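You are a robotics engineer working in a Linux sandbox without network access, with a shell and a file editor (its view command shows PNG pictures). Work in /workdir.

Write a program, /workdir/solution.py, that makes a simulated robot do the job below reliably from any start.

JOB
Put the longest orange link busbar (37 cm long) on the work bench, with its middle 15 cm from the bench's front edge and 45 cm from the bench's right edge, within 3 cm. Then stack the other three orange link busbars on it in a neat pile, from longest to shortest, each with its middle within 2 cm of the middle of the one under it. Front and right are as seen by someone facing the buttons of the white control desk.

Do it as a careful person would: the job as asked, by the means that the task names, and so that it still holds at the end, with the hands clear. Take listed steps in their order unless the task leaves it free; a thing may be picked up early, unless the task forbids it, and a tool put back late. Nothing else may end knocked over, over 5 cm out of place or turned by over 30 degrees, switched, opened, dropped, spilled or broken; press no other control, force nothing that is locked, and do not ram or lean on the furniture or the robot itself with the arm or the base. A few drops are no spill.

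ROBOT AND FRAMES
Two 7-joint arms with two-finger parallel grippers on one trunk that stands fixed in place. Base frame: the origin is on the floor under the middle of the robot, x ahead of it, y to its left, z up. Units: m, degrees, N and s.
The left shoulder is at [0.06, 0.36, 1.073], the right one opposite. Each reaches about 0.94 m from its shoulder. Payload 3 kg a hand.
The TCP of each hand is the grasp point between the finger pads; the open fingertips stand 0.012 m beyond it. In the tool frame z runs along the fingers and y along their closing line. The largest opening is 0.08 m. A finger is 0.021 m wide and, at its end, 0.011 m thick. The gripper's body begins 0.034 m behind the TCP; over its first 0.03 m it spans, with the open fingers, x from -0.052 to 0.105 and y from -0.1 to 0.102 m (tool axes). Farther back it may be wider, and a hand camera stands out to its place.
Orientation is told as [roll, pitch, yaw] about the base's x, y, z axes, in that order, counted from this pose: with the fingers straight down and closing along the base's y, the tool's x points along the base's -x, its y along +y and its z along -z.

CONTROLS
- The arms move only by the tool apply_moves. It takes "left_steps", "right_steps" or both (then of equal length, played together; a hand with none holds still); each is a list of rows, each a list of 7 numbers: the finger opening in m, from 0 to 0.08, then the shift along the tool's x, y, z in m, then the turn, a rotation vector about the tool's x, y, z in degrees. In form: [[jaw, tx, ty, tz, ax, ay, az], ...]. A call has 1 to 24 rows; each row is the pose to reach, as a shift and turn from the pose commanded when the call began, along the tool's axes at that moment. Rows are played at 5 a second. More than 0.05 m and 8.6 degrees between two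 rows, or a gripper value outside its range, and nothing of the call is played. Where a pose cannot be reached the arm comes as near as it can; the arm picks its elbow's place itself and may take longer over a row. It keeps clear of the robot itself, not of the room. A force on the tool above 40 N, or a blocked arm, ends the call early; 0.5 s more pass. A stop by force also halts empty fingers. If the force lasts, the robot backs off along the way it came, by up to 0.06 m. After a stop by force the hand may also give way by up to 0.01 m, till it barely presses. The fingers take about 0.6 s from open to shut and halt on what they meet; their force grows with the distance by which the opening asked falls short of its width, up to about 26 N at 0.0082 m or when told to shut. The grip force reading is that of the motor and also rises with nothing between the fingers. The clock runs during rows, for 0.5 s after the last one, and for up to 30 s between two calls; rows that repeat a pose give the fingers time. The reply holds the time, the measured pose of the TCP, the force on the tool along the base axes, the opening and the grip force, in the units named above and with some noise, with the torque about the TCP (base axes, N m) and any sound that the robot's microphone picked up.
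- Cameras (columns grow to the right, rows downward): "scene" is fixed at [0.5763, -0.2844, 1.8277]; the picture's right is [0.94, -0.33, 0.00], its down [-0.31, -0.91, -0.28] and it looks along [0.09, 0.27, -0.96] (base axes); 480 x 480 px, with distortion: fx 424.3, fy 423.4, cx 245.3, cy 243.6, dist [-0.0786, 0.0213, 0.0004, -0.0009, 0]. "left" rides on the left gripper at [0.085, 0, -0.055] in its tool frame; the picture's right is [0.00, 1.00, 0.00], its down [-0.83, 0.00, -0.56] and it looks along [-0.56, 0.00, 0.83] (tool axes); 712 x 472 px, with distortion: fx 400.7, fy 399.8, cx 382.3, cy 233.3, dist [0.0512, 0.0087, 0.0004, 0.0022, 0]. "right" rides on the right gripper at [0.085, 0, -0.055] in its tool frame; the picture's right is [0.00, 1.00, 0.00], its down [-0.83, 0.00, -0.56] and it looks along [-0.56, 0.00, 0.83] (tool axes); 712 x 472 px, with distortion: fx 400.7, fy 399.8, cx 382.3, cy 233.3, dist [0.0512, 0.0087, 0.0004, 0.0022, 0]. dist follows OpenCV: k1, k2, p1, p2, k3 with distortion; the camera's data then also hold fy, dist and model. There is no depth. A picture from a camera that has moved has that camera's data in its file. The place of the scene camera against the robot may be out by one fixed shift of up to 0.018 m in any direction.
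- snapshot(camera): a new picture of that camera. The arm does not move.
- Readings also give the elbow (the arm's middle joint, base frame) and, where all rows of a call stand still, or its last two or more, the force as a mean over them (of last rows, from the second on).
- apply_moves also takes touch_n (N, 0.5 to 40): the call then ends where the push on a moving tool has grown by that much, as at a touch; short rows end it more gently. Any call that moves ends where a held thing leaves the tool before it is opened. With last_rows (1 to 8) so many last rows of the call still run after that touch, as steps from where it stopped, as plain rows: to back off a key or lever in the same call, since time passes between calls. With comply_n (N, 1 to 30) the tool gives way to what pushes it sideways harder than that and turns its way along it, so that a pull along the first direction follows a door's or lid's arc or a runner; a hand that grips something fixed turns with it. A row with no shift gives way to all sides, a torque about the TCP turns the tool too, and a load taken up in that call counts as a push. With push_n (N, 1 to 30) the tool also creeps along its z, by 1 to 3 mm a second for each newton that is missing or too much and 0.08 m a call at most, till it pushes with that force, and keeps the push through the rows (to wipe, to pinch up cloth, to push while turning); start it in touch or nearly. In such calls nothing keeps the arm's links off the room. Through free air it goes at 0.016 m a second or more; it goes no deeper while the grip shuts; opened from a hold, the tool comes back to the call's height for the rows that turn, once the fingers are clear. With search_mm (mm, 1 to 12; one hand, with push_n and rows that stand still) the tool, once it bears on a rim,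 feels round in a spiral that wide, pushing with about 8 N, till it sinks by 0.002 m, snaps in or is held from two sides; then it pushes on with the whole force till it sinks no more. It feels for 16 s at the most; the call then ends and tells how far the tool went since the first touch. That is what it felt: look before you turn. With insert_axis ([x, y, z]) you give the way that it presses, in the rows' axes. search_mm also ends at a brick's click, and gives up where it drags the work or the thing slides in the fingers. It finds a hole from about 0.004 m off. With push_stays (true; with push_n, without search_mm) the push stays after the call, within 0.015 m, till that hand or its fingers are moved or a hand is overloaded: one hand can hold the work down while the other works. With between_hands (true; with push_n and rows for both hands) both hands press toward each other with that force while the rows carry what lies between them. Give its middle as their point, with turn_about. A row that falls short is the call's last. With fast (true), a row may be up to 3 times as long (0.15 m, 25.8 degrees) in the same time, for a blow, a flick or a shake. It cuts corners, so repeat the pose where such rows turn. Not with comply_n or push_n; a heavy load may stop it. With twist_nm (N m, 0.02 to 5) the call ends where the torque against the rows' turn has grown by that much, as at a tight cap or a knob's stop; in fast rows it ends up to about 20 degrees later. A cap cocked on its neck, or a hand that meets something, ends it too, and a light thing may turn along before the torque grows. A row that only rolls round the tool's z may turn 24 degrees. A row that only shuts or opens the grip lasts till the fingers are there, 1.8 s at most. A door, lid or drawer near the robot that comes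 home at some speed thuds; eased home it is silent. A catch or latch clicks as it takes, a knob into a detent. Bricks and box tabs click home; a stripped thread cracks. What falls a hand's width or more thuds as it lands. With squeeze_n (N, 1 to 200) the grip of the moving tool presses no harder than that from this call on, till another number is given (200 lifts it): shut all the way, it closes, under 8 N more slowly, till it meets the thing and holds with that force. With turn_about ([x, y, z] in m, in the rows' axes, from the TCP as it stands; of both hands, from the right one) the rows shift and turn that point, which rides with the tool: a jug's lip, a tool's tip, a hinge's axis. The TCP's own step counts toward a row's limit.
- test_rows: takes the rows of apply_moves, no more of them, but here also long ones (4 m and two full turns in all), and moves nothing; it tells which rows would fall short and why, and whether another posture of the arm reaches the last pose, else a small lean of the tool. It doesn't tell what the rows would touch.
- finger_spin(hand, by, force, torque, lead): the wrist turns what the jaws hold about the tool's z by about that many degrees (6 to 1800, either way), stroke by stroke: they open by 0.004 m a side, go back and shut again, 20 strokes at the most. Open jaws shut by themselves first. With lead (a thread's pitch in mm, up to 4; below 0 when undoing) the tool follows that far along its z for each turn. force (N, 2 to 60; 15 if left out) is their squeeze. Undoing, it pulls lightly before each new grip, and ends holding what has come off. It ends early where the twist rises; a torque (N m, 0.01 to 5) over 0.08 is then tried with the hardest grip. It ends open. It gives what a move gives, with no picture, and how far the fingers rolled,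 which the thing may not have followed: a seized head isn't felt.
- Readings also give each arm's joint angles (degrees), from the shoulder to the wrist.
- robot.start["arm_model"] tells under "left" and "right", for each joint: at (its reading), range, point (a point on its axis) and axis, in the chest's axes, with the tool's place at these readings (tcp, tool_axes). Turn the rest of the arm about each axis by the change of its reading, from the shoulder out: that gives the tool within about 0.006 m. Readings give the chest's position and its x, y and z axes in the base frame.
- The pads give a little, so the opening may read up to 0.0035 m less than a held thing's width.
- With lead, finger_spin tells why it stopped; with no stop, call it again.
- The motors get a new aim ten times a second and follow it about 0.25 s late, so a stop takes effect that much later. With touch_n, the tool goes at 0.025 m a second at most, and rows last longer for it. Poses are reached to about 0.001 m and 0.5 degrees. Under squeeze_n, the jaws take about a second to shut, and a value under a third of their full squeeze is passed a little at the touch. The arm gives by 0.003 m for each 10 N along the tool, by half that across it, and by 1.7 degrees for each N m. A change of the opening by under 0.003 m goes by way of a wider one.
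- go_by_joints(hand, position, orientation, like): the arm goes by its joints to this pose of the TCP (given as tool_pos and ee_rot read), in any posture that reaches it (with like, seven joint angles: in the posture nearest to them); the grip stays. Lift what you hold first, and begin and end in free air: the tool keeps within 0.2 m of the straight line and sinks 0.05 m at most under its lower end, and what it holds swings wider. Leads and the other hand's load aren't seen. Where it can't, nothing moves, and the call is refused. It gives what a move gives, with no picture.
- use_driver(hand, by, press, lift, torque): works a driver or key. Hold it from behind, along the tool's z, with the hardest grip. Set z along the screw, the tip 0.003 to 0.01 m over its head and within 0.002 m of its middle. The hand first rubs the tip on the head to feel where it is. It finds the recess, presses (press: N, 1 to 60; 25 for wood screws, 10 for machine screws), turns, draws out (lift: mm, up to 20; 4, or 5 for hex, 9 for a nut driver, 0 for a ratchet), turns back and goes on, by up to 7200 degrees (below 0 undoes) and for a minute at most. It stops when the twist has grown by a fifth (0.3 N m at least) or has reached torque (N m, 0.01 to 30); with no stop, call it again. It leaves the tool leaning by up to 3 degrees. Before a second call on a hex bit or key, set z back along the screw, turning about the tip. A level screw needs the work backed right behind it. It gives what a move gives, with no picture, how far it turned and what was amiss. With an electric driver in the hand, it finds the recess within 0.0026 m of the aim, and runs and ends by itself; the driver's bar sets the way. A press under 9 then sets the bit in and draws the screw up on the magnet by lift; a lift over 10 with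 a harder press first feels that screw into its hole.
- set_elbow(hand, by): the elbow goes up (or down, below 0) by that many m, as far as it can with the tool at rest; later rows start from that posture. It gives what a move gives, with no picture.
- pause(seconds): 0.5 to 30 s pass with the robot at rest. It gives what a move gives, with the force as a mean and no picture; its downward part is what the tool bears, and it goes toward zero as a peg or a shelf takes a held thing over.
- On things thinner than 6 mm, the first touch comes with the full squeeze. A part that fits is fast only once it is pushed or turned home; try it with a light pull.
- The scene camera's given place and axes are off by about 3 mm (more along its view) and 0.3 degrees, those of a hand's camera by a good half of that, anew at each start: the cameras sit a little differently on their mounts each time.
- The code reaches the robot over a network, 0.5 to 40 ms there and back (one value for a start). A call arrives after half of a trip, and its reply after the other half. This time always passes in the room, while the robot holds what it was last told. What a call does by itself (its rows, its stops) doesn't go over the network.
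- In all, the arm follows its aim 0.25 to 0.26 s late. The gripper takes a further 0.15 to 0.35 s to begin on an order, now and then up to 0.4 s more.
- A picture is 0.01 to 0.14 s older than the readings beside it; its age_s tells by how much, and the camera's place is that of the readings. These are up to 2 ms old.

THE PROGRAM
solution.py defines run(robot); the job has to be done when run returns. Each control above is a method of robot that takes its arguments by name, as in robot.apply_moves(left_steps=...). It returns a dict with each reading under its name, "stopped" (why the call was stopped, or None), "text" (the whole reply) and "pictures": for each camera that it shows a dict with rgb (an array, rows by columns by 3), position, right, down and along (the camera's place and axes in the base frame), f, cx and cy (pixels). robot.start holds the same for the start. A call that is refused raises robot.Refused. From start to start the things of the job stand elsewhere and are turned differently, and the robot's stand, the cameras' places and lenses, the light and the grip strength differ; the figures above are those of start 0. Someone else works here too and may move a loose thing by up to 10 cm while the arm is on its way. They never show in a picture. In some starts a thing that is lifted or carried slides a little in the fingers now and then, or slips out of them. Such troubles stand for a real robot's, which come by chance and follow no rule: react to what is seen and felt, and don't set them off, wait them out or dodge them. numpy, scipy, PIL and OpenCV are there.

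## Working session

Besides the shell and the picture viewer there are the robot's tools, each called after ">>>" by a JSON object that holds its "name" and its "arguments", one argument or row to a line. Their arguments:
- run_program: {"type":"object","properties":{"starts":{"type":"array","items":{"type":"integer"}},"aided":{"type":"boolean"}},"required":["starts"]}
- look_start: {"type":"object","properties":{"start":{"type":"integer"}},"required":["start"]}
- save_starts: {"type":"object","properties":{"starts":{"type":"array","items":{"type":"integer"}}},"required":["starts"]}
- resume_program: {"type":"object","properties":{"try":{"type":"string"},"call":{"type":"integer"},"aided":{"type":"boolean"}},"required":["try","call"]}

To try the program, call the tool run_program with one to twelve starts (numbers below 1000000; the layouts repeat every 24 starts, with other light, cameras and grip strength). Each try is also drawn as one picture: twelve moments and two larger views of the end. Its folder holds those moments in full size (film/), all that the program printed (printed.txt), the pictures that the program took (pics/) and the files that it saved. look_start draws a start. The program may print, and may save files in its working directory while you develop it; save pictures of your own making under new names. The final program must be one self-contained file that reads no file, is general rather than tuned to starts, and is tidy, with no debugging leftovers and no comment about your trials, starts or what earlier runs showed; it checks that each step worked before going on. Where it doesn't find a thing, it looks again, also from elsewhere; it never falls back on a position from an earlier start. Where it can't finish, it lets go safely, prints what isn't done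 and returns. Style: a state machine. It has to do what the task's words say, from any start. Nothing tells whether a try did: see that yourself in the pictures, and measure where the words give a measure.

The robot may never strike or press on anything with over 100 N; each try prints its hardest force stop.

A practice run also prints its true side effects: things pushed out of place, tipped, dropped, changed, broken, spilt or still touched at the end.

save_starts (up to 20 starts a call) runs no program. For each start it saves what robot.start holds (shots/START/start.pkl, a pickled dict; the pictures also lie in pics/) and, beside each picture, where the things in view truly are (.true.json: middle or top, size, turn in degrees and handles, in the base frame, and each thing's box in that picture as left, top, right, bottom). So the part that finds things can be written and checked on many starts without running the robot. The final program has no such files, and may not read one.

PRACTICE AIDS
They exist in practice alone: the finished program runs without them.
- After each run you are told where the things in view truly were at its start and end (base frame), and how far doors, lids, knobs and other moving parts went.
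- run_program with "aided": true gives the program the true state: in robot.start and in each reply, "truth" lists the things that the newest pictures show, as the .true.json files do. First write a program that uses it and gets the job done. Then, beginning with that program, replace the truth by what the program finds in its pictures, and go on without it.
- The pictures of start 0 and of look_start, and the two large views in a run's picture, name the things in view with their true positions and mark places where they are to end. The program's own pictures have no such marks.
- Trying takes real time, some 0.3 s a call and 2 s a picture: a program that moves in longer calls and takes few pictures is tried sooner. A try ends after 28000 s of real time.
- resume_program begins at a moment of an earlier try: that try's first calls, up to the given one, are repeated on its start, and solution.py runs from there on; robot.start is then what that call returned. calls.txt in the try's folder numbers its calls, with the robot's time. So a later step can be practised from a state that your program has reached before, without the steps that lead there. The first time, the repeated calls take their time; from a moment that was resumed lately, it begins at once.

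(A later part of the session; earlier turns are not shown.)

```bash
cd /workdir; cat src/c_act.py; cat dev/build.sh dev/footer.py dev/q.sh dev/p.sh dev/h_drop.py dev/h_turn.py
```

```text
# ------------------------------------------------------------------ moving

def tool_axes(roll, pitch, yaw):
    return Rotation.from_euler("xyz", [roll, pitch, yaw]).as_matrix() @ np.diag([-1.0, 1.0, -1.0])


class Arms:
    """Moves the hands in the base frame and keeps the newest readings."""

    def __init__(self, robot):
        self.robot = robot
        self.reading = robot.start
        self.opening = {hand: FULL_OPENING for hand in HANDS}
        self.camera_error = {hand: 0.0 for hand in HANDS}  # along the fingers' closing line

    def tcp(self, hand):
        return np.array(self.reading[f"{hand}_tool_pos"], float)

    def angles(self, hand):
        """Roll, pitch and yaw; the yaw is told within the turn that the wrist allows."""
        roll, pitch, yaw = np.radians(self.reading[f"{hand}_ee_rot"])
        centre = -SIDE[hand] * np.pi / 2
        return np.array([roll, pitch, centre + (yaw - centre + np.pi) % (2 * np.pi) - np.pi])

    def yaw(self, hand):
        return self.angles(hand)[2]

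    def width(self, hand):
        return self.reading[f"{hand}_grip_width"]

    def pinches(self, hand):
        return self.opening[hand] == 0 and self.width(hand) > 0.004

    def holds_bar(self, hand):
        return self.pinches(hand) and abs(self.width(hand) - BAR_WIDTH) < 0.005

    def move(self, goals, step=0.04, **options):
        """Takes each named hand straight to a position and a yaw. Tells whether all got there.

        A hand that is told to push finds its height by itself.
        """
        steered = np.array([1, 1, "push_n" not in options, 1, 1, 1])

        def way_left(hand):
            position, yaw = goals[hand]
            return steered * (np.array([*position, 0, 0, yaw]) - [*self.tcp(hand), *self.angles(hand)])

        shortfalls = 0
        while shortfalls < 2:
            ways = {hand: way_left(hand) for hand in goals}
            turn = min(4 * step, 0.13)
            count = int(max(max(np.linalg.norm(way[:3]) / step, abs(way[5]) / turn) for way in ways.values())) + 1
            shares = np.arange(1, min(count, 22) + 1) / count
            rows = {f"{hand}_steps": [self._row(hand, way * share) for share in [*shares, shares[-1]]]
                    for hand, way in ways.items()}
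            self.reading = self.robot.apply_moves(**rows, **options)
            if self.reading["stopped"]:
                return False
            if any(np.linalg.norm((way_left(hand) - way * (1 - shares[-1]))[:3]) > 0.006 for hand, way in ways.items()):
                shortfalls += 1
            elif count == len(shares):
                return True
        return False

    def _row(self, hand, change):
        now = tool_axes(*self.angles(hand))
        turn = Rotation.from_matrix(now.T @ tool_axes(*(self.angles(hand) + change[3:]))).as_rotvec(degrees=True)
        return [self.opening[hand], *map(float, now.T @ change[:3]), *map(float, turn)]

    def go(self, hand, xy, z, yaw, step=0.04, **options):
        return self.move({hand: (at_height(xy, z), yaw)}, step, **options)

    def rise(self, hand, z, step=0.02):
        return self.tcp(hand)[2] > z - 0.002 or self.go(hand, self.tcp(hand)[:2], z, self.yaw(hand), step)

    def feel_down(self, hand, xy, z, yaw):
        """Sinks slowly towards z. Tells whether the hand, or what it holds, came to rest on something."""
        self.go(hand, xy, z, yaw, step=0.0018, touch_n=4)
        return bool(self.reading["stopped"])

    def press_along(self, hand, xy, yaw, force):
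        """Moves over to a place while the hand bears down with this force."""
        return self.go(hand, xy, 0.0, yaw, step=0.004, push_n=force, touch_n=15)

    def set_opening(self, hand, opening, **options):
        self.opening[hand] = opening
        self.reading = self.robot.apply_moves(**{f"{hand}_steps": [[opening, 0, 0, 0, 0, 0, 0]] * 6}, **options)

    def look(self, hand):
        picture = dict(self.robot.snapshot(camera=hand)["pictures"][hand])
        for key in ("position", "right", "down", "along"):
            picture[key] = np.asarray(picture[key], float)
        axes = tool_axes(*self.angles(hand))
        picture["position"] = picture["position"] - self.camera_error[hand] * axes[:, 1]
        return View(picture, self.tcp(hand), axes, self.width(hand))

    def look_from(self, right, left, z, yaw=0.0):
        """The views of both hands from these places: ahead, or turned towards each other by the yaw."""
        self.opening = {hand: FULL_OPENING for hand in HANDS}
        self.move({"right": (at_height(right, z), yaw), "left": (at_height(left, z), -yaw)})
        return [self.look(hand) for hand in HANDS]


# ------------------------------------------------------- the state machine

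class State(Enum):
    FIND_BENCH = auto()
    SURVEY = auto()
    PLAN = auto()
    APPROACH = auto()
    GRIP = auto()
    CARRY = auto()
    CHECK_PILE = auto()
    SET_DOWN = auto()
    RELEASE = auto()
    DRAG = auto()
    TURN_OVER = auto()
    WITHDRAW = auto()
    FINISH = auto()
    DONE = auto()


class Job:
    """Each state is the method of its name, which does one step, checks it and returns the next state."""

    MOST_SURVEYS = 40
    HOVER = 0.13  # the TCP's height over the bench for a look at one bar

    # From the bench's front edge, from its right edge for each hand, the height over it, and the yaw.
    LOOKOUTS = ((0.0, 0.37, 0.87, 0.42, 0.0), (FROM_FRONT, 0.3, 1.0, 0.26, np.pi / 2),
                (0.06, 0.22, 0.72, 0.36, 0.0), (0.03, 0.55, 1.05, 0.36, 0.0))

    def __init__(self, robot):
        self.arms = Arms(robot)
        self.bench = None
        self.move = None
        self.surveys = 0
        self.fruitless_plans = 0
        self.failed_grips = []
        self.hang = 0.0  # from the TCP down to the held bar's underside
        self.trouble = "the tries ran out"

    def run(self):
        state = State.FIND_BENCH
        while state is not State.DONE:
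            try:
                state = getattr(self, state.name.lower())()
            except (self.arms.robot.Refused, ValueError, cv2.error) as error:
                print(f"The step {state.name} failed: {error}")
                self.trouble = f"the step {state.name} failed"
                state = {State.FIND_BENCH: State.FINISH, State.WITHDRAW: State.FINISH,
                         State.FINISH: State.DONE}.get(state, State.WITHDRAW)
        self.report()

    def find_bench(self):
        """Finds the bench's height from two views of the bars, and then its front and right edge."""
        views = []
        for shift in np.array([(0, 0), (-0.1, -0.15), (0.06, 0.12), (-0.05, -0.3)]):
            views += self.arms.look_from(shift + (0.45, -0.5), shift + (0.45, 0.3), 1.3)
            views += self.arms.look_from(shift + (0.57, -0.3), shift + (0.57, 0.22), 1.3)
            pairs = list(zip(views[0::4] + views[1::4], views[2::4] + views[3::4]))
            bars_at = height_of_bars(pairs, np.arange(0.7, 1.0, 0.004))
            if bars_at is None:
                continue
            z = bars_at - BAR_HEIGHT / 2
            bars = list(find_bars(views, z).values())
            edges = bench_edges(views, z, bars) if bars else None
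            if edges:
                self.bench = Bench(z, *edges)
                for bar in bars:
                    self.bench.record(bar)
                self.bench.update_room(views)
                return State.SURVEY
        self.trouble = "the bench's edges or the bars were not found"
        return State.FINISH

    def survey(self):
        """Looks over the bench, from further places too while a bar is missing or no move was found."""
        bench = self.bench
        self.surveys += 1
        known, views = bench.bars, []
        for done, (from_front, right, left, height, yaw) in enumerate(self.LOOKOUTS):
            views += self.arms.look_from(bench.place(from_front, right), bench.place(from_front, left),
                                         bench.z + height, yaw)
            bench.bars = known
            bench.update_bars(views)
            if not bench.missing() and done >= self.fruitless_plans:
                break
        if bench.missing():
            bench.find_bar_on_edge(views)
        if bench.bars:
            bench.update_room(views)
        return State.PLAN

    def plan(self):
        """Ends the job if the pile was seen complete, else chooses the next move."""
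        count = self.bench.piled()
        if count == len(BAR_LENGTHS) or self.surveys > self.MOST_SURVEYS:
            return State.FINISH
        found = BAR_LENGTHS[count] in self.bench.bars
        self.move = plan_move(self.bench, self.failed_grips) if found else None
        if self.move:
            self.fruitless_plans = 0
            return State.APPROACH
        self.fruitless_plans += 1
        self.failed_grips.clear()
        if self.fruitless_plans < len(self.LOOKOUTS):
            return State.SURVEY
        self.trouble = "no safe way to move the next bar was found" if found else "the next bar was not found"
        return State.FINISH

    def approach(self):
        """Comes down over the bar in two stages, and at each makes sure that it still lies there."""
        arms, bench, move = self.arms, self.bench, self.move
        grip, hand = move.grip, move.grip.hand
        idle = HANDS[1 - HANDS.index(hand)]
        apart = [other for other in bench.others(move.bar) if not other.overlaps(move.bar)]
        arms.opening[hand] = grip.opening
        goals = {hand: (at_height(grip.tcp(move.bar), bench.z + self.HOVER), grip.yaw(move.bar)),
                 idle: (at_height(SHOULDER[idle] + (0.34, 0.14 * SIDE[idle]), bench.z + 0.4), 0.0)}
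        for tolerance in ((0.025, 0.022, 6), (0.012, 0.007, 3)):
            if not arms.move(goals):
                return self.grip_failed("the hand did not get over the bar")
            view, top = arms.look(hand), bench.top(move.bar)
            if grip.presses and view.orange_share(move.bar.points(), top) > 0.4:
                return State.DRAG
            seen = locate(view.without(apart, bench.z, 0.002), move.bar, top, 0.12, 0.025)
            if not (seen and (seen.centred or not move.bar.label_up) and seen.bar.lies_like(move.bar, *tolerance)):
                bench.forget(move.bar)
                return self.grip_failed("the bar is not where it was seen before")
            bar = bench.bars[seen.bar.length] = bench.settled(seen.bar)
            if bar.length in BAR_LENGTHS[:bench.piled()]:
                return State.WITHDRAW
            if bar.label_up != move.bar.label_up:
                return self.grip_failed("the bar lies the other way up")
            move.bar = bar
            goals = {hand: (at_height(grip.tcp(bar), bench.top(bar) + 0.04), grip.yaw(bar))}
        return State.DRAG if grip.presses else State.GRIP

    def grip(self):
        """Feels for the bench beside the bar, or stops at the bar under it, and shuts the fingers just above."""
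        arms, bench, move = self.arms, self.bench, self.move
        bar, hand, spot = move.bar, move.grip.hand, move.grip.tcp(move.bar)
        flush = bench.underside(bar) + FINGERTIP
        touched = arms.feel_down(hand, spot, flush + (0.001 if bar.level else -0.012), bar.yaw)
        error = arms.tcp(hand)[2] - flush
        if bar.level == 0 and touched and error < (0.003 if bench.felt else 0.0065):
            bench.z, bench.felt, flush = bench.z + error, True, flush + error
        elif error > 0.003 or bar.level == 0:
            return self.grip_failed("the fingers did not come down beside the bar")
        arms.go(hand, spot, flush + 0.001, bar.yaw)
        arms.set_opening(hand, 0.0, squeeze_n=4 if move.turns_over else 200)
        if not arms.holds_bar(hand):
            return self.grip_failed("the fingers did not close on the bar")
        self.hang = arms.tcp(hand)[2] - bench.underside(bar)
        return State.TURN_OVER if move.turns_over else State.CARRY

    def grip_failed(self, why):
        print(f"No grip: {why}.")
        self.failed_grips.append(self.move.grip.tcp(self.move.bar))
        return State.WITHDRAW

    def carry(self):
        """Lifts the bar, makes sure of where it is held, and takes it along its route."""
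        move = self.move
        planned = move.grip
        if not self.lift_for(move.route[0]):
            return self.carry_failed()
        self.check_hold()
        if abs(move.grip.offset - planned.offset) > 0.02:
            move.grip = planned
            return self.grip_failed("the bar was not caught where it was meant to be")
        if not all(map(self.carry_to, move.route)):
            return self.carry_failed()
        return State.CHECK_PILE if move.end.level else State.SET_DOWN

    def lift_for(self, place):
        """Lifts the held bar as high as the way to this place needs. Tells whether it is still held."""
        grip = self.move.grip
        z = carrying_height(self.bench, grip, self.held_bar(), place) + self.hang
        return self.arms.rise(grip.hand, z, step=0.006) and self.arms.holds_bar(grip.hand)

    def carry_to(self, place):
        """Takes the held bar over this place. Tells whether it got there."""
        arms, grip = self.arms, self.move.grip
        return (self.lift_for(place) and arms.go(grip.hand, grip.tcp(place), arms.tcp(grip.hand)[2], place.yaw, 0.02)
                and arms.holds_bar(grip.hand))

    def carry_failed(self):
        if self.arms.pinches(self.move.grip.hand):
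            print("The hand was stopped on its way; setting the bar down there.")
        else:
            print("The bar slipped out of the fingers.")
        self.bench.forget(self.move.bar)
        return State.WITHDRAW

    def held_bar(self):
        hand = self.move.grip.hand
        yaw = self.arms.yaw(hand)
        middle = self.arms.tcp(hand)[:2] - self.move.grip.offset * heading(yaw)
        return replace(self.move.bar, middle=middle, yaw=yaw, level=0)

    def bar_at_fingers(self):
        """The bar between the fingers as a new picture shows it, or None."""
        hand = self.move.grip.hand
        top = self.arms.tcp(hand)[2] - self.hang + BAR_HEIGHT
        seen = locate(self.arms.look(hand), self.held_bar(), top, 0.1, 0.008, degrees=3)
        return seen.bar if seen and seen.centred else None

    def check_hold(self):
        """Measures where along the bar it is held. The fingers centre it, so what shows aside is the camera's error."""
        arms, move = self.arms, self.move
        hand, bar = move.grip.hand, self.bar_at_fingers()
        if bar:
            from_middle = arms.tcp(hand)[:2] - bar.middle
            move.grip = replace(move.grip, offset=from_middle @ heading(bar.yaw))
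            arms.camera_error[hand] = np.clip(arms.camera_error[hand] - from_middle @ across(bar.yaw), -0.005, 0.005)

    def check_pile(self):
        """Looks at the pile from beside it, and aims at where its top bar lies now."""
        bench, move = self.bench, self.move
        hand, below = move.grip.hand, bench.bars[BAR_LENGTHS[move.end.level - 1]]
        if not self.lift_for(move.end):
            return self.carry_failed()
        seen = locate(self.arms.look(hand), below, bench.top(below), 0.08, 0.02)
        if seen and seen.centred and not seen.bar.lies_like(below, 0.007, 0.005, 4):
            bench.bars[below.length] = seen.bar
        if seen and bench.piled() >= move.end.level:
            move.end = facing(hand, bench.target(move.end.level))
            return State.SET_DOWN
        print("The pile is not as it was left; putting the bar back.")
        move.end = move.bar
        return State.SET_DOWN if all(map(self.carry_to, move.route[-2::-1])) else self.carry_failed()

    def set_down(self):
        """Goes over the move's end, allows for any slide in the fingers, and sinks till the bar rests."""
        arms, move = self.arms, self.move
        hand, end = move.grip.hand, move.end
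        if not self.carry_to(end):
            return self.carry_failed()
        aim = move.grip.tcp(end)
        self.check_hold()
        if np.linalg.norm(move.grip.tcp(end) - aim) > 0.003 and not self.carry_to(end):
            return self.carry_failed()
        rested = arms.feel_down(hand, move.grip.tcp(end), self.bench.underside(end) + self.hang - 0.008, end.yaw)
        if not arms.holds_bar(hand):
            return self.carry_failed()
        return State.RELEASE if rested else State.WITHDRAW

    def release(self):
        """Opens the fingers and measures where the bar has come to lie."""
        self.arms.set_opening(self.move.grip.hand, self.move.grip.opening - 0.002)
        laid, seen = self.held_bar(), self.bar_at_fingers()
        self.bench.record(seen if seen and not seen.lies_like(laid, 0.003, 0.003, 2) else laid)
        self.failed_grips.clear()
        return State.WITHDRAW

    def drag(self):
        """Slides a bar that cannot be gripped, with the fingertips pressed on its top. One on its edge falls flat."""
        arms, grip, bar = self.arms, self.move.grip, self.move.bar
        hand, spot, yaw = grip.hand, grip.tcp(bar), grip.yaw(bar)
        flush = self.bench.underside(bar) + FINGERTIP
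        self.bench.forget(bar)
        if not (arms.go(hand, spot, flush + 0.04, yaw, step=0.02) and arms.feel_down(hand, spot, flush - 0.005, yaw)):
            return self.grip_failed("the fingertips did not come down on the bar")
        force = 3 if arms.tcp(hand)[2] > flush + 2 * BAR_HEIGHT else 6
        arms.press_along(hand, spot, yaw, force)
        arms.press_along(hand, grip.tcp(self.move.end), yaw, force)
        self.failed_grips.append(spot)
        return State.WITHDRAW

    def turn_over(self):
        """Raises the lightly pinched end till the bar hangs, stands it on its tip and lays it down the other way."""
        arms, grip, bar = self.arms, self.move.grip, self.move.bar
        hand, span, low = grip.hand, bar.length - Planner.STUB, arms.tcp(grip.hand)[2]
        hanging, leaning, lying = (grip.tcp(bar) + share * span * heading(bar.yaw) for share in (0.15, 0.8, 1.0))
        self.bench.forget(bar)
        if not (arms.go(hand, hanging, low + span + 0.005, bar.yaw, step=0.015)
                and arms.feel_down(hand, hanging, low + 0.85 * span, bar.yaw)
                and arms.press_along(hand, leaning, bar.yaw, 3)
                and arms.go(hand, lying, low + 0.02, bar.yaw, step=0.005, touch_n=15)):
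            return self.carry_failed()
        return State.WITHDRAW

    def withdraw(self):
        """Sets down whatever is still held, right where it is, and lifts the hands straight up."""
        arms, bench = self.arms, self.bench
        for hand in HANDS:
            if arms.pinches(hand):
                arms.feel_down(hand, arms.tcp(hand)[:2], bench.z + FINGERTIP - 0.005, arms.yaw(hand))
                arms.set_opening(hand, min(arms.width(hand) + 0.012, FULL_OPENING))
                bench.forget(self.move.bar)
            arms.rise(hand, bench.z + self.HOVER)
        return State.SURVEY if self.surveys <= self.MOST_SURVEYS else State.FINISH

    def finish(self):
        """Takes both hands up and back from the bench."""
        for hand in HANDS:
            self.arms.rise(hand, 1.1)
        self.arms.move({hand: (at_height(SHOULDER[hand] + (0.36, 0), 1.25), 0.0) for hand in HANDS})
        return State.DONE

    def report(self):
        count = self.bench.piled() if self.bench else 0
        if count == len(BAR_LENGTHS):
            print("Done: the four busbars are piled at the spot, from longest to shortest.")
        else:
            missing = ", ".join(f"{length * 100:.0f} cm" for length in BAR_LENGTHS[count:])
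            print(f"Not done: {self.trouble}. Busbars that are not in their place: {missing}.")


def run(robot):
    Job(robot).run()
#!/bin/bash
# build.sh [final | HOOKFILE]
cd /workdir; cat src/a_see.py src/b_plan.py src/c_act.py > dev/core.py
if [ "$1" = final ]; then cp dev/core.py solution.py; else cat dev/core.py dev/footer.py $1 > solution.py; fi
python3 -c "import ast;ast.parse(open('/workdir/solution.py').read())"


# ---- development logging
import pickle as _pickle, time as _time, traceback as _tb
_LOG = []
_TXT = []
_print = print
_HOOKS = []
def print(*a):
    _TXT.append(' '.join(map(str, a)))
    if _TXT[-1].startswith(("Done", "Not done", "Traceback", "The step")): _print(*a)
def _fmt(b): return f"{b.length}:({b.middle[0]:.4f},{b.middle[1]:.4f},{np.degrees(b.yaw):.1f},L{b.level}{'' if b.label_up else ',EDGE' if b.on_edge else ',DOWN'})"
def run(robot):
    job = Job(robot); cur = {'s': ''}
    def truth(r): return [(t['size'][0], t['centre'], t['yaw'], t['tilt']) for t in r.get('truth') or [] if t['name'] == 'link busbar']
    class Proxy:
        start = robot.start; Refused = robot.Refused
        def __getattr__(self, n): return getattr(robot, n)
        def snapshot(self, camera):
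            r = robot.snapshot(camera=camera); p = dict(r['pictures'][camera]); a = job.arms
            p['rgb'] = cv2.imencode('.png', p['rgb'])[1]
            _LOG.append(dict(tag=cur['s'], hand=camera, pic=p, pose=(a.tcp(camera), tool_axes(*a.angles(camera))), jaw=a.width(camera), truth=r.get('truth'), t=a.reading['time_s'], bench=_pickle.dumps({k: (v if k != 'bars' else [vars(b) for b in v.values()]) for k, v in vars(job.bench).items() if k in ('z', 'corner', 'leftward', 'bars')} if job.bench else None)))
            print('      snap', len(_LOG) - 1, camera, truth(r) or '')
            for L, c, y, t in truth(r):
                o = cur.get(L)
                if o and job.arms.opening[camera] != 0 and cur['s'] != 'release' and (np.hypot(c[0] - o[0][0], c[1] - o[0][1]) > .003 or abs((y - o[1] + 90) % 180 - 90) > 2): print('   TRUTH moved', L, o, '->', (c, y, t), 'snap', len(_LOG) - 1)
                cur[L] = (c, y, t)
            return r
        def apply_moves(self, **k):
            r = robot.apply_moves(**k)
            for h in HANDS:
                if h + '_steps' in k:
                    print('      ', r['time_s'], h, len(k[h + '_steps']), r[h + '_tool_pos'], r[h + '_ee_rot'], 'F', r[h + '_ft_force'], 'M', r[h + '_moment'], 'w', r[h + '_grip_width'], r[h + '_grip_force'], (r['stopped'] or '')[:110])
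            for line in r['text'].split('\n'):
                if not line.startswith(('left', 'right', 'time_s', 'chest', 'stopped in row', 'stops so far')): print('     TEXT', line[:250])
            return r
    job.arms.robot = Proxy()
    move = job.arms.move
    def logged_move(goals, *a, **k):
        ok = move(goals, *a, **k)
        if not ok and not job.arms.reading['stopped']: print('   SHORT', {h: (g[0].round(3), round(np.degrees(g[1])), job.arms.tcp(h), job.arms.reading[h + '_joint angles']) for h, g in goals.items()})
        return ok
    job.arms.move = logged_move
    def wrap(name):
        f = getattr(job, name)
        def g():
            cur['s'] = name; t = _time.process_time(); s = f()
            print(f"[{job.arms.reading['time_s']}] {name} -> {s.name} cpu {_time.process_time() - t:.1f}")
            b, m = job.bench, job.move
            if name == 'find_bench' and b: print('   BENCH', round(b.z, 4), b.corner.round(4), _fmt(b.goal))
            if name in ('survey', 'release'): print('   BARS', *map(_fmt, b.bars.values()), 'piled', b.piled())
            if name == 'plan' and s is State.APPROACH: print('   MOVE', m.grip.hand, round(m.grip.offset, 3), m.grip.opening, 'DRAG' * m.grip.presses, 'TURN' * m.turns_over, _fmt(m.bar), '->', *map(_fmt, m.route), '=>', _fmt(m.end))
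            if name == 'approach': print('   AT', _fmt(m.bar))
            if name in ('carry', 'set_down'): print('   HOLD', round(m.grip.offset, 4), 'cam', round(job.arms.camera_error[m.grip.hand], 4), 'hang', round(job.hang, 4), 'z', round(b.z, 4))
            for hook in _HOOKS: s = hook(job, name, s) or s
            return s
        setattr(job, name, g)
    for s in State:
        if s is not State.DONE: wrap(s.name.lower())
    try: job.run()
    except Exception: print(_tb.format_exc())
    open('log.txt', 'w').write('\n'.join(_TXT))
    _pickle.dump(_LOG, open('log.pkl', 'wb'))
#!/bin/bash
# very condensed log: q.sh RUN [from-pattern] [lines]
dev/p.sh $1 400 | grep -v 'TEXT stops\|cpu [0-9.]*$\|HOLD\| AT ' | sed -E "s/0\.(368|328|288|248):/\1:/g; s/0\.([0-9]{3})[0-9]?/.\1/g" | uniq | awk -v p="${2:-BENCH}" '$0~p{f=1} f' | head -${3:-60} | cut -c1-170
#!/bin/bash
# condensed log
grep -v '^      snap\|^       [0-9]' /workdir/runs/$1/log.txt | grep -v 'survey -> PLAN\|plan -> APPROACH\|withdraw -> SURVEY' | cut -c1-${2:-200}

_S = {}
def _drop(job, name, s):
    if 'rng' not in _S:
        _S['rng'] = np.random.default_rng(int(abs(job.arms.robot.start['left_tool_pos'][0]) * 1e4) + 1); job.MOST_SURVEYS = 45
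    rng = _S['rng']
    if name == 'check_pile' and s is State.SET_DOWN and job.move.end.level and _S.get(job.move.bar.length, 0) < 1:
        _S[job.move.bar.length] = _S.get(job.move.bar.length, 0) + 1
        end = job.move.end; side = np.sign((job.held_bar().middle - end.middle) @ across(end.yaw))
        kind = rng.random()
        aside = rng.uniform(0.008, 0.026)
        along, yaw = rng.normal(0, .004), rng.normal(0, 1)
        if kind < .25: aside, yaw = rng.uniform(0.0, 0.012), rng.uniform(-12, 12)
        elif kind < .4: aside, yaw = rng.uniform(0.01, 0.03), rng.uniform(-15, 15)
        elif kind < .5: aside, along = rng.uniform(0, .009), rng.uniform(-.06, .06)
        print(f'INJECT {end.length} aside {side * aside:.4f} along {along:.3f} yaw {yaw:.1f}')
        job.carry_to(replace(end, middle=end.middle + side * aside * across(end.yaw) + along * heading(end.yaw), yaw=end.yaw + np.radians(yaw)))
        job.arms.set_opening(job.move.grip.hand, 0.05); job.bench.forget(end)
        return State.WITHDRAW
_HOOKS.append(_drop)

_INV = {0.248, 0.288, 0.328, 0.368}
_locate = locate
def locate(view, guess, *a, **k):
    seen = _locate(view, replace(guess, label_up=True) if guess.length in _INV else guess, *a, **k)
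    if seen and seen.bar.length in _INV: seen.bar = replace(seen.bar, label_up=not seen.bar.label_up)
    return seen
def _turn(job, name, s):
    job.MOST_SURVEYS = 45
    if s is State.TURN_OVER:
        L = job.move.bar.length; _INV.discard(L); robot = job.arms.robot; am = robot.apply_moves
        def spy(**k):
            r = am(**k); T = [t for t in robot.__getattr__('snapshot')(camera='scene')['truth'] if t['name'] == 'link busbar' and t['size'][0] == L]
            if T: print('          bar', T[0]['centre'], T[0]['yaw'], T[0]['tilt'])
            return r
        robot.apply_moves = spy
    if name == 'withdraw': vars(job.arms.robot).pop('apply_moves', None)
_HOOKS.append(_turn)
```

```bash
cd /workdir; grep -B12 -A8 "passed its limit" runs/017_start10/log.txt | cut -c1-260; echo ------; for r in 017_start10 017_start21; do dev/q.sh $r BENCH 100; done
```

```text
       310.6 right 23 [0.6418, -0.2724, 1.0513] [-0.1, -0.1, 90.8] F [-0.2, -0.3, 0.3] M [0.01, -0.02, 0.01] w 0.0 26.9 
          bar [0.641, -0.284, 0.864] -90.0 0
       315.8 right 23 [0.6417, -0.2726, 1.0109] [-0.1, -0.1, 90.8] F [0.0, -0.7, -0.6] M [-0.04, -0.03, 0.0] w 0.0 26.0 
          bar [0.641, -0.284, 0.864] -90.0 0
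       320.9 right 23 [0.6423, -0.2727, 0.9735] [-0.1, -0.1, 90.8] F [-1.0, -0.9, 0.2] M [-0.05, 0.03, 0.0] w 0.0 26.8 
          bar [0.641, -0.284, 0.864] -90.0 0
       326.1 right 23 [0.6412, -0.273, 0.9332] [-0.1, -0.1, 90.8] F [-0.5, 0.7, 0.0] M [-0.02, 0.04, 0.01] w 0.0 27.2 
          bar [0.641, -0.284, 0.864] -90.0 0
       331.2 right 23 [0.6421, -0.2727, 0.8943] [-0.1, -0.1, 90.8] F [-0.1, -1.5, 0.3] M [0.03, -0.02, -0.01] w 0.0 26.8 
          bar [0.641, -0.284, 0.864] -90.0 0
       334.0 right 17 [0.6418, -0.2731, 0.8801] [0.1, 0.2, 90.5] F [0.3, 0.1, -1.1] M [0.01, 0.0, 0.0] w 0.0 26.7 stopped in row 11 (right hand): the force on the tool changed by as much as was asked; the commanded pose now 
          bar [0.641, -0.284, 0.864] -90.0 0
       335.0 right 6 [0.6419, -0.273, 0.8803] [0.0, 0.1, 90.5] F [0.5, -0.5, 0.3] M [-0.02, 0.03, -0.02] w 0.0 0.0 stopped in row 1 (right hand): the force on the tool passed its limit at 40 N (the readings are from after the
          bar [0.641, -0.284, 0.864] -90.0 0
       337.0 right 7 [0.6421, -0.2723, 0.9911] [0.1, 0.1, 90.5] F [-0.6, -0.1, -0.4] M [-0.04, 0.01, -0.01] w 0.0119 0.0 
          bar [0.641, -0.284, 0.864] -90.0 0
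[337.0] withdraw -> SURVEY cpu 0.2
       340.3 right 14 [0.5612, -0.2486, 1.278] [-0.1, -0.1, -0.1] F [0.0, -0.7, 0.1] M [0.01, -0.01, -0.04] w 0.08 0.0 
       340.3 left 14 [0.5554, 0.2511, 1.2811] [0.0, 0.0, 0.0] F [0.1, -1.2, 0.0] M [0.0, -0.01, 0.02] w 0.0799 0.0 
      snap 45 right [(0.368, [0.708, -0.171, 0.864], -90.0, 0), (0.328, [0.641, -0.284, 0.864], -90.0, 0), (0.288, [0.63, 0.2, 0.864], -90.0, 0), (0.248, [0.717, 0.226, 0.864], -109.0, 0)]
   TRUTH moved 0.328 ([0.64, -0.168, 0.864], -89.0, 0) -> ([0.641, -0.284, 0.864], -90.0, 0) snap 45
------
   BENCH .856 [ .562 -.618] 368:(.709,-.167,90.5,L0)
   BARS 368:(.615,-.159,90.2,L0,DOWN) 328:(.801,-.236,89.3,L0,DOWN) 288:(.627,.202,90.1,L0,DOWN) 248:(.714,.227,70.8,L0,DOWN) piled 0
   MOVE right -.168 0.04  TURN 368:(.615,-.159,90.2,L0,DOWN) -> => 368:(.615,-.159,90.2,L0,DOWN)
          bar [.615, -0.21, 1.031] -90.0 67
          bar [.615, -.277, 1.044] 127.0 90
The hand was stopped on its way; setting the bar down there.
          bar [.614, -.277, 1.044] -139.0 90
     TEXT heard: thud
          bar [.609, -.074, .864] 92.0 180
   TRUTH moved .368 ([.613, -.158, .864], -90.0, 0) -> ([.609, -.074, .864], 92.0, 180) snap 8
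   BARS 328:(.801,-.236,89.3,L0,DOWN) 288:(.627,.202,90.1,L0,DOWN) 248:(.714,.227,70.8,L0,DOWN) 368:(.611,-.077,92.0,L0,DOWN) piled 0
   MOVE right 0.0 0.04   368:(.611,-.077,92.0,L0,DOWN) -> 368:(.639,-.187,90.5,L0,DOWN) => 368:(.639,-.187,90.5,L0,DOWN)
   BARS 328:(.801,-.236,89.3,L0,DOWN) 288:(.627,.202,90.1,L0,DOWN) 248:(.714,.227,70.8,L0,DOWN) 368:(.639,-.187,90.6,L0,DOWN) piled 0
   MOVE right -.168 0.04  TURN 368:(.639,-.187,90.6,L0,DOWN) -> => 368:(.639,-.187,90.6,L0,DOWN)
          bar [.642, -.187, .864] 91.0 180
The hand was stopped on its way; setting the bar down there.
          bar [.642, -.187, .864] 91.0 180
   BARS 328:(.801,-.236,89.3,L0,DOWN) 288:(.627,.202,90.1,L0,DOWN) 248:(.714,.227,70.8,L0,DOWN) 368:(.643,-.189,91.4,L0,DOWN) piled 0
   MOVE right -.168 0.04  TURN 368:(.643,-.189,91.4,L0,DOWN) -> => 368:(.643,-.189,91.4,L0,DOWN)
          bar [.645, -.236, 1.029] 91.0 114
          bar [.642, -.147, .908] -88.0 14
The hand was stopped on its way; setting the bar down there.
     TEXT heard: thud
          bar [.641, -.126, .866] -88.0 1
   TRUTH moved .368 ([0.64, -.189, .864], 91.0, 180) -> ([.641, -.126, .866], -88.0, 1) snap 23
   BARS 328:(.801,-.236,89.3,L0,DOWN) 288:(.627,.202,90.1,L0,DOWN) 248:(.714,.227,70.8,L0,DOWN) 368:(.643,-.127,91.7,L0) piled 0
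   MOVE right 0.0 0.04   368:(.643,-.127,91.7,L0) -> 368:(.709,-.167,90.5,L0) => 368:(.709,-.167,90.5,L0)
   BARS 328:(.801,-.236,89.3,L0,DOWN) 288:(.627,.202,90.1,L0,DOWN) 248:(.714,.227,70.8,L0,DOWN) 368:(.708,-.166,90.5,L0) piled 1
   MOVE right 0.06 0.04   328:(.801,-.236,89.3,L0,DOWN) -> 328:(.639,-.207,90.5,L0,DOWN) => 328:(.639,-.207,90.5,L0,DOWN)
   TRUTH moved .328 ([.797, -.235, .864], -91.0, 0) -> ([.775, -.178, .864], -91.0, 0) snap 33
No grip: the bar is not where it was seen before.
   BARS 288:(.627,.202,90.1,L0,DOWN) 248:(.714,.227,70.8,L0,DOWN) 368:(.708,-.166,90.5,L0) 328:(.775,-.179,89.2,L0,DOWN) piled 1
   MOVE right 0.0 0.04   328:(.775,-.179,89.2,L0,DOWN) -> 328:(.639,-.167,90.5,L0,DOWN) => 328:(.639,-.167,90.5,L0,DOWN)
   BARS 288:(.627,.202,90.1,L0,DOWN) 248:(.714,.227,70.8,L0,DOWN) 368:(.708,-.166,90.5,L0) 328:(.639,-.166,90.3,L0,DOWN) piled 1
   MOVE right -.148 0.04  TURN 328:(.639,-.166,90.3,L0,DOWN) -> => 328:(.639,-.166,90.3,L0,DOWN)
     TEXT heard: thud
          bar [.641, -.284, .865] -90.0 1
The hand was stopped on its way; setting the bar down there.
          bar [.641, -.284, .864] -90.0 0
   TRUTH moved .328 ([0.64, -.168, .864], -89.0, 0) -> ([.641, -.284, .864], -90.0, 0) snap 45
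   BARS 288:(.627,.202,90.1,L0,DOWN) 248:(.714,.227,70.8,L0,DOWN) 368:(.708,-.166,90.5,L0) 328:(.643,-.285,90.3,L0) piled 1
   MOVE right 0.0 0.04   328:(.643,-.285,90.3,L0) -> 328:(.648,-.167,90.5,L1) => 328:(.708,-.166,90.5,L1)
   BARS 288:(.627,.202,90.1,L0,DOWN) 248:(.714,.227,70.8,L0,DOWN) 368:(.708,-.166,90.5,L0) 328:(.708,-.167,90.6,L1) piled 2
   MOVE left -.128 0.04  TURN 288:(.627,.202,-89.9,L0,DOWN) -> => 288:(.627,.202,-89.9,L0,DOWN)
          bar [.632, .273, 1.001] -90.0 78
          bar [.632, .276, 1.002] -90.0 79
          bar [.631, .232, 1.003] 87.0 96
          bar [.632, 0.18, .995] 90.0 111
          bar [.631, .179, .995] 89.0 112
          bar [.632, .219, .941] 90.0 147
          bar [.632, .217, .887] 90.0 170
          bar [.632, .213, .873] 89.0 176
          bar [.632, .213, .864] 89.0 180
   BARS 248:(.714,.227,70.8,L0,DOWN) 368:(.708,-.166,90.5,L0) 328:(.708,-.167,90.6,L1) 288:(.627,.215,89.4,L0,DOWN) piled 2
   MOVE left -.128 0.04  TURN 288:(.627,.215,-90.6,L0,DOWN) -> => 288:(.627,.215,-90.6,L0,DOWN)
     TEXT heard: thud
          bar [.634, .388, .864] 90.0 180
The hand was stopped on its way; setting the bar down there.
          bar [.634, .388, .864] 90.0 180
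   BARS 248:(.714,.227,70.8,L0,DOWN) 368:(.708,-.166,90.5,L0) 328:(.708,-.167,90.6,L1) 288:(.629,.387,90.0,L0,DOWN) piled 2
   MOVE left -.128 0.04  TURN 288:(.629,.387,-90.0,L0,DOWN) -> => 288:(.629,.387,-90.0,L0,DOWN)
          bar [.636, .461, 1.002] 92.0 101
          bar [.635, .462, 1.002] 92.0 101
          bar [.635, .419, 1.003] -93.0 83
          bar [.635, .366, .995] -90.0 69
          bar [.635, .364, .995] -90.0 68
          bar [.635, .406, .941] -90.0 33
          bar [.636, .401, .889] -90.0 11
          bar [.635, .397, .873] -90.0 4
          bar [.635, .397, .864] -90.0 0
   TRUTH moved .288 ([0.63, 0.2, .864], -90.0, 0) -> ([.635, .397, .864], -90.0, 0) snap 65
   BARS 248:(.714,.227,70.8,L0,DOWN) 368:(.708,-.166,90.5,L0) 328:(.708,-.167,90.6,L1) 288:(.631,.397,89.7,L0) piled 2
   MOVE left 0.0 0.04   288:(.631,.397,-90.3,L0) -> 288:(.606,.152,-89.5,L0) => 288:(.606,.152,-89.5,L0)
   BARS 248:(.714,.227,70.8,L0,DOWN) 368:(.708,-.166,90.5,L0) 328:(.708,-.167,90.6,L1) 288:(.606,.150,-89.6,L0) piled 2
   MOVE right 0.0 0.04   288:(.606,.150,90.4,L0) -> 288:(.648,-.167,90.6,L2) => 288:(.708,-.167,90.6,L2)
   BARS 248:(.714,.227,70.8,L0,DOWN) 368:(.708,-.166,90.5,L0) 328:(.708,-.167,90.6,L1) 288:(.708,-.168,90.8,L2) piled 3
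   MOVE left 0.03 0.04   248:(.714,.227,-109.2,L0,DOWN) -> 248:(.676,.212,-89.5,L0,DOWN) => 248:(.676,.212,-89.5,L0,DOWN)
   BARS 368:(.708,-.166,90.5,L0) 328:(.708,-.167,90.6,L1) 288:(.708,-.168,90.8,L2) 248:(.676,.213,-89.4,L0,DOWN) piled 3
   MOVE left -.108 0.04  TURN 248:(.676,.213,-89.4,L0,DOWN) -> => 248:(.676,.213,-89.4,L0,DOWN)
          bar [.673, .271, .982] -90.0 78
          bar [.673, .272, .982] -92.0 79
          bar [.674, .227, .983] 93.0 99
          bar [.676, .186, .977] 91.0 110
          bar [.674, .225, .924] 91.0 150
          bar [.676, .217, .873] 91.0 175
          bar [.676, .217, .864] 91.0 180
   TRUTH moved .248 ([.676, .209, .864], -89.0, 0) -> ([.676, .217, .864], 91.0, 180) snap 91
   BARS 368:(.708,-.166,90.5,L0) 328:(.708,-.167,90.6,L1) 288:(.708,-.168,90.8,L2) 248:(.671,.217,90.9,L0,DOWN) piled 3
   MOVE left -.108 0.04  TURN 248:(.671,.217,-89.1,L0,DOWN) -> => 248:(.671,.217,-89.1,L0,DOWN)
          bar [.674, .281, .982] 92.0 100
          bar [.675, .237, .982] -90.0 80
          bar [.677, .196, .976] -89.0 69
          bar [.675, .234, .923] -89.0 30
          bar [.676, .227, .872] -89.0 5
          bar [.676, .227, .864] -89.0 0
          bar [.675, .226, .864] -89.0 0
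   TRUTH moved .248 ([.676, .217, .864], 91.0, 180) -> ([.675, .226, .864], -89.0, 0) snap 95
   BARS 368:(.708,-.166,90.5,L0) 328:(.708,-.167,90.6,L1) 288:(.708,-.168,90.8,L2) 248:(.670,.226,91.0,L0) piled 3
   MOVE left 0.0 0.04   248:(.670,.226,-89.0,L0) -> 248:(.626,.132,-89.5,L0) => 248:(.626,.132,-89.5,L0)
The bar slipped out of the fingers.
   BENCH 0.86 [ .559 -0.66  ] 368:(.706,-.209,90.3,L0)
   BARS 368:(.592,-.164,90.2,L0,DOWN) 328:(.785,-.153,101.9,L0,DOWN) 288:(.625,.150,90.1,L0,DOWN) 248:(.724,.150,90.0,L0,DOWN) piled 0
   MOVE right 0.0 0.04   368:(.592,-.164,90.2,L0,DOWN) -> 368:(.637,-.249,90.3,L0,DOWN) => 368:(.637,-.249,90.3,L0,DOWN)
   BARS 328:(.785,-.153,101.9,L0,DOWN) 288:(.625,.150,90.1,L0,DOWN) 248:(.724,.150,90.0,L0,DOWN) 368:(.637,-.250,90.6,L0,DOWN) piled 0
   MOVE right -.168 0.04  TURN 368:(.637,-.250,90.6,L0,DOWN) -> => 368:(.637,-.250,90.6,L0,DOWN)
          bar [.637, -.293, 1.021] -89.0 61
          bar [.637, -.356, 1.043] -89.0 84
          bar [.637, -.357, 1.043] -88.0 84
          bar [.637, -.313, 1.043] 90.0 98
          bar [.637, -.266, 1.033] 91.0 111
          bar [.637, -.231, 1.024] 91.0 118
          bar [.636, -.267, 0.97] 90.0 144
          bar [.637, -0.27, .916] 91.0 163
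          bar [.637, -.256, .873] 91.0 177
          bar [.637, -.256, .864] 91.0 180
   TRUTH moved .368 ([.638, -.249, .864], -89.0, 0) -> ([.637, -.256, .864], 91.0, 180) snap 15
   BARS 328:(.785,-.153,101.9,L0,DOWN) 288:(.625,.150,90.1,L0,DOWN) 248:(.724,.150,90.0,L0,DOWN) 368:(.635,-.253,91.0,L0,DOWN) piled 0
   MOVE right -.168 0.04  TURN 368:(.635,-.253,91.0,L0,DOWN) -> => 368:(.635,-.253,91.0,L0,DOWN)
          bar [.637, -.302, 1.022] 91.0 119
          bar [.637, -.357, 1.043] 93.0 98
          bar [.637, -.313, 1.043] -93.0 84
          bar [.637, -.264, 1.036] -89.0 72
          bar [.636, -0.23, 1.028] -89.0 65
          bar [.637, -.273, .973] -89.0 37
          bar [.636, -.277, .919] -89.0 18
          bar [.636, -.263, .873] -89.0 3
          bar [.636, -.263, .864] -89.0 0
   TRUTH moved .368 ([.637, -.256, .864], 91.0, 180) -> ([.636, -.263, .864], -89.0, 0) snap 19
   BARS 328:(.785,-.153,101.9,L0,DOWN) 288:(.625,.150,90.1,L0,DOWN) 248:(.724,.150,90.0,L0,DOWN) 368:(.635,-.262,90.7,L0) piled 0
   MOVE right 0.0 0.04   368:(.635,-.262,90.7,L0) -> 368:(.706,-.209,90.3,L0) => 368:(.706,-.209,90.3,L0)
   BARS 328:(.785,-.153,101.9,L0,DOWN) 288:(.625,.150,90.1,L0,DOWN) 248:(.724,.150,90.0,L0,DOWN) 368:(.706,-.210,90.6,L0) piled 1
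   MOVE right 0.0 0.04   328:(.785,-.153,101.9,L0,DOWN) -> 328:(.636,-.229,90.3,L0,DOWN) => 328:(.636,-.229,90.3,L0,DOWN)
   BARS 288:(.625,.150,90.1,L0,DOWN) 248:(.724,.150,90.0,L0,DOWN) 368:(.706,-.210,90.6,L0) 328:(.638,-.228,90.4,L0,DOWN) piled 1
   MOVE right -.148 0.04  TURN 328:(.638,-.228,90.4,L0,DOWN) -> => 328:(.638,-.228,90.4,L0,DOWN)
          bar [.636, -.328, 1.024] 91.0 85
          bar [.637, -.283, 1.022] -91.0 100
          bar [.637, -.233, 1.01] -90.0 114
          bar [.637, -.212, 1.006] -90.0 118
          bar [.637, -.245, .952] -90.0 147
          bar [.637, -.241, .898] -90.0 167
          bar [.638, -.233, .874] -90.0 176
          bar [.637, -.234, .864] -90.0 180
   TRUTH moved .328 ([.638, -.226, .864], 90.0, 0) -> ([.637, -.234, .864], -90.0, 180) snap 37
   BARS 288:(.625,.150,90.1,L0,DOWN) 248:(.724,.150,90.0,L0,DOWN) 368:(.706,-.210,90.6,L0) 328:(.635,-.232,90.1,L0,DOWN) piled 1
   MOVE right -.148 0.04  TURN 328:(.635,-.232,90.1,L0,DOWN) -> => 328:(.635,-.232,90.1,L0,DOWN)
   TRUTH moved .328 ([.637, -.234, .864], -90.0, 180) -> ([.586, -.198, .864], -90.0, 180) snap 40
No grip: the bar is not where it was seen before.
   BARS 288:(.625,.150,90.1,L0,DOWN) 248:(.724,.150,90.0,L0,DOWN) 368:(.706,-.210,90.6,L0) 328:(.584,-.196,90.2,L0,DOWN) piled 1
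   MOVE right 0.0 0.04   328:(.584,-.196,90.2,L0,DOWN) -> 328:(.626,-.229,90.3,L0,DOWN) => 328:(.626,-.229,90.3,L0,DOWN)
   BARS 288:(.625,.150,90.1,L0,DOWN) 248:(.724,.150,90.0,L0,DOWN) 368:(.706,-.210,90.6,L0) 328:(.627,-.228,90.5,L0,DOWN) piled 1
   MOVE right -.148 0.04  TURN 328:(.627,-.228,90.5,L0,DOWN) -> => 328:(.627,-.228,90.5,L0,DOWN)
          bar [.626, -.316, 1.023] -89.0 98
          bar [.626, -.272, 1.023] 90.0 83
          bar [.627, -.219, 1.015] 90.0 70
          bar [.626, -.204, 1.01] 91.0 65
          bar [.625, -.243, .955] 90.0 35
          bar [.626, -.242, .902] 90.0 14
          bar [.626, -.233, .872] 90.0 3
          bar [.627, -.235, .864] 90.0 0
          bar [.626, -.234, .864] 91.0 0
   TRUTH moved .328 ([.627, -.227, .864], -90.0, 180) -> ([.626, -.234, .864], 91.0, 0) snap 52
   BARS 288:(.625,.150,90.1,L0,DOWN) 248:(.724,.150,90.0,L0,DOWN) 368:(.706,-.210,90.6,L0) 328:(.624,-.232,90.7,L0) piled 1
   MOVE right 0.0 0.04   328:(.624,-.232,90.7,L0) -> 328:(.646,-.211,90.6,L1) => 328:(.706,-.210,90.6,L1)
   BARS 288:(.625,.150,90.1,L0,DOWN) 248:(.724,.150,90.0,L0,DOWN) 368:(.706,-.210,90.6,L0) 328:(.706,-.211,90.4,L1) piled 2
   MOVE left -.128 0.04  TURN 288:(.625,.150,-89.9,L0,DOWN) -> => 288:(.625,.150,-89.9,L0,DOWN)
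          bar [0.63, .225, 1.002] -89.0 79
          bar [0.63, .226, 1.002] -90.0 79
          bar [0.63, .181, 1.003] 89.0 97
          bar [0.63, .127, .996] 89.0 110
          bar [0.63, .125, .995] 89.0 111
          bar [.629, .168, .942] 90.0 146
          bar [.629, .167, .889] 90.0 169
          bar [.629, 0.16, .872] 90.0 176
          bar [.629, .161, .864] 90.0 180
   BARS 248:(.724,.150,90.0,L0,DOWN) 368:(.706,-.210,90.6,L0) 328:(.706,-.211,90.4,L1) 288:(.624,.161,90.0,L0,DOWN) piled 2
   MOVE left -.128 0.04  TURN 288:(.624,.161,-90.0,L0,DOWN) -> => 288:(.624,.161,-90.0,L0,DOWN)
          bar [0.63, .235, 1.002] 92.0 100
          bar [0.63, .236, 1.002] 92.0 100
          bar [0.63, .192, 1.003] -93.0 83
          bar [.629, 0.14, .994] -90.0 68
          bar [.629, .139, .994] -90.0 68
          bar [.629, .179, .941] -90.0 33
          bar [.629, .175, .887] -90.0 10
          bar [.629, 0.17, .873] -90.0 4
          bar [.629, 0.17, .864] -90.0 0
   TRUTH moved .288 ([0.63, 0.15, .864], -90.0, 0) -> ([.629, 0.17, .864], -90.0, 0) snap 68
   BARS 248:(.724,.150,90.0,L0,DOWN) 368:(.706,-.210,90.6,L0) 328:(.706,-.211,90.4,L1) 288:(.624,.170,90.3,L0) piled 2
   MOVE right 0.0 0.04   288:(.624,.170,90.3,L0) -> 288:(.646,-.211,90.4,L2) => 288:(.706,-.211,90.4,L2)
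   BARS 248:(.724,.150,90.0,L0,DOWN) 368:(.706,-.210,90.6,L0) 328:(.706,-.211,90.4,L1) 288:(.706,-.211,90.7,L2) piled 3
   MOVE left 0.04 0.04   248:(.724,.150,-90.0,L0,DOWN) -> 248:(.684,.170,-89.7,L0,DOWN) => 248:(.684,.170,-89.7,L0,DOWN)
   BARS 368:(.706,-.210,90.6,L0) 328:(.706,-.211,90.4,L1) 288:(.706,-.211,90.7,L2) 248:(.685,.170,-89.4,L0,DOWN) piled 3
   MOVE left -.108 0.04  TURN 248:(.685,.170,-89.4,L0,DOWN) -> => 248:(.685,.170,-89.4,L0,DOWN)
          bar [.686, .234, .983] -90.0 81
          bar [.686, .234, .983] -91.0 81
          bar [.687, .189, .982] 90.0 101
          bar [.688, .149, .975] 90.0 113
          bar [.686, .184, .922] 91.0 151
          bar [.686, .174, .873] 91.0 175
          bar [.686, .175, .864] 91.0 180
   TRUTH moved .248 ([.686, .168, .864], -90.0, 0) -> ([.686, .175, .864], 91.0, 180) snap 87
```

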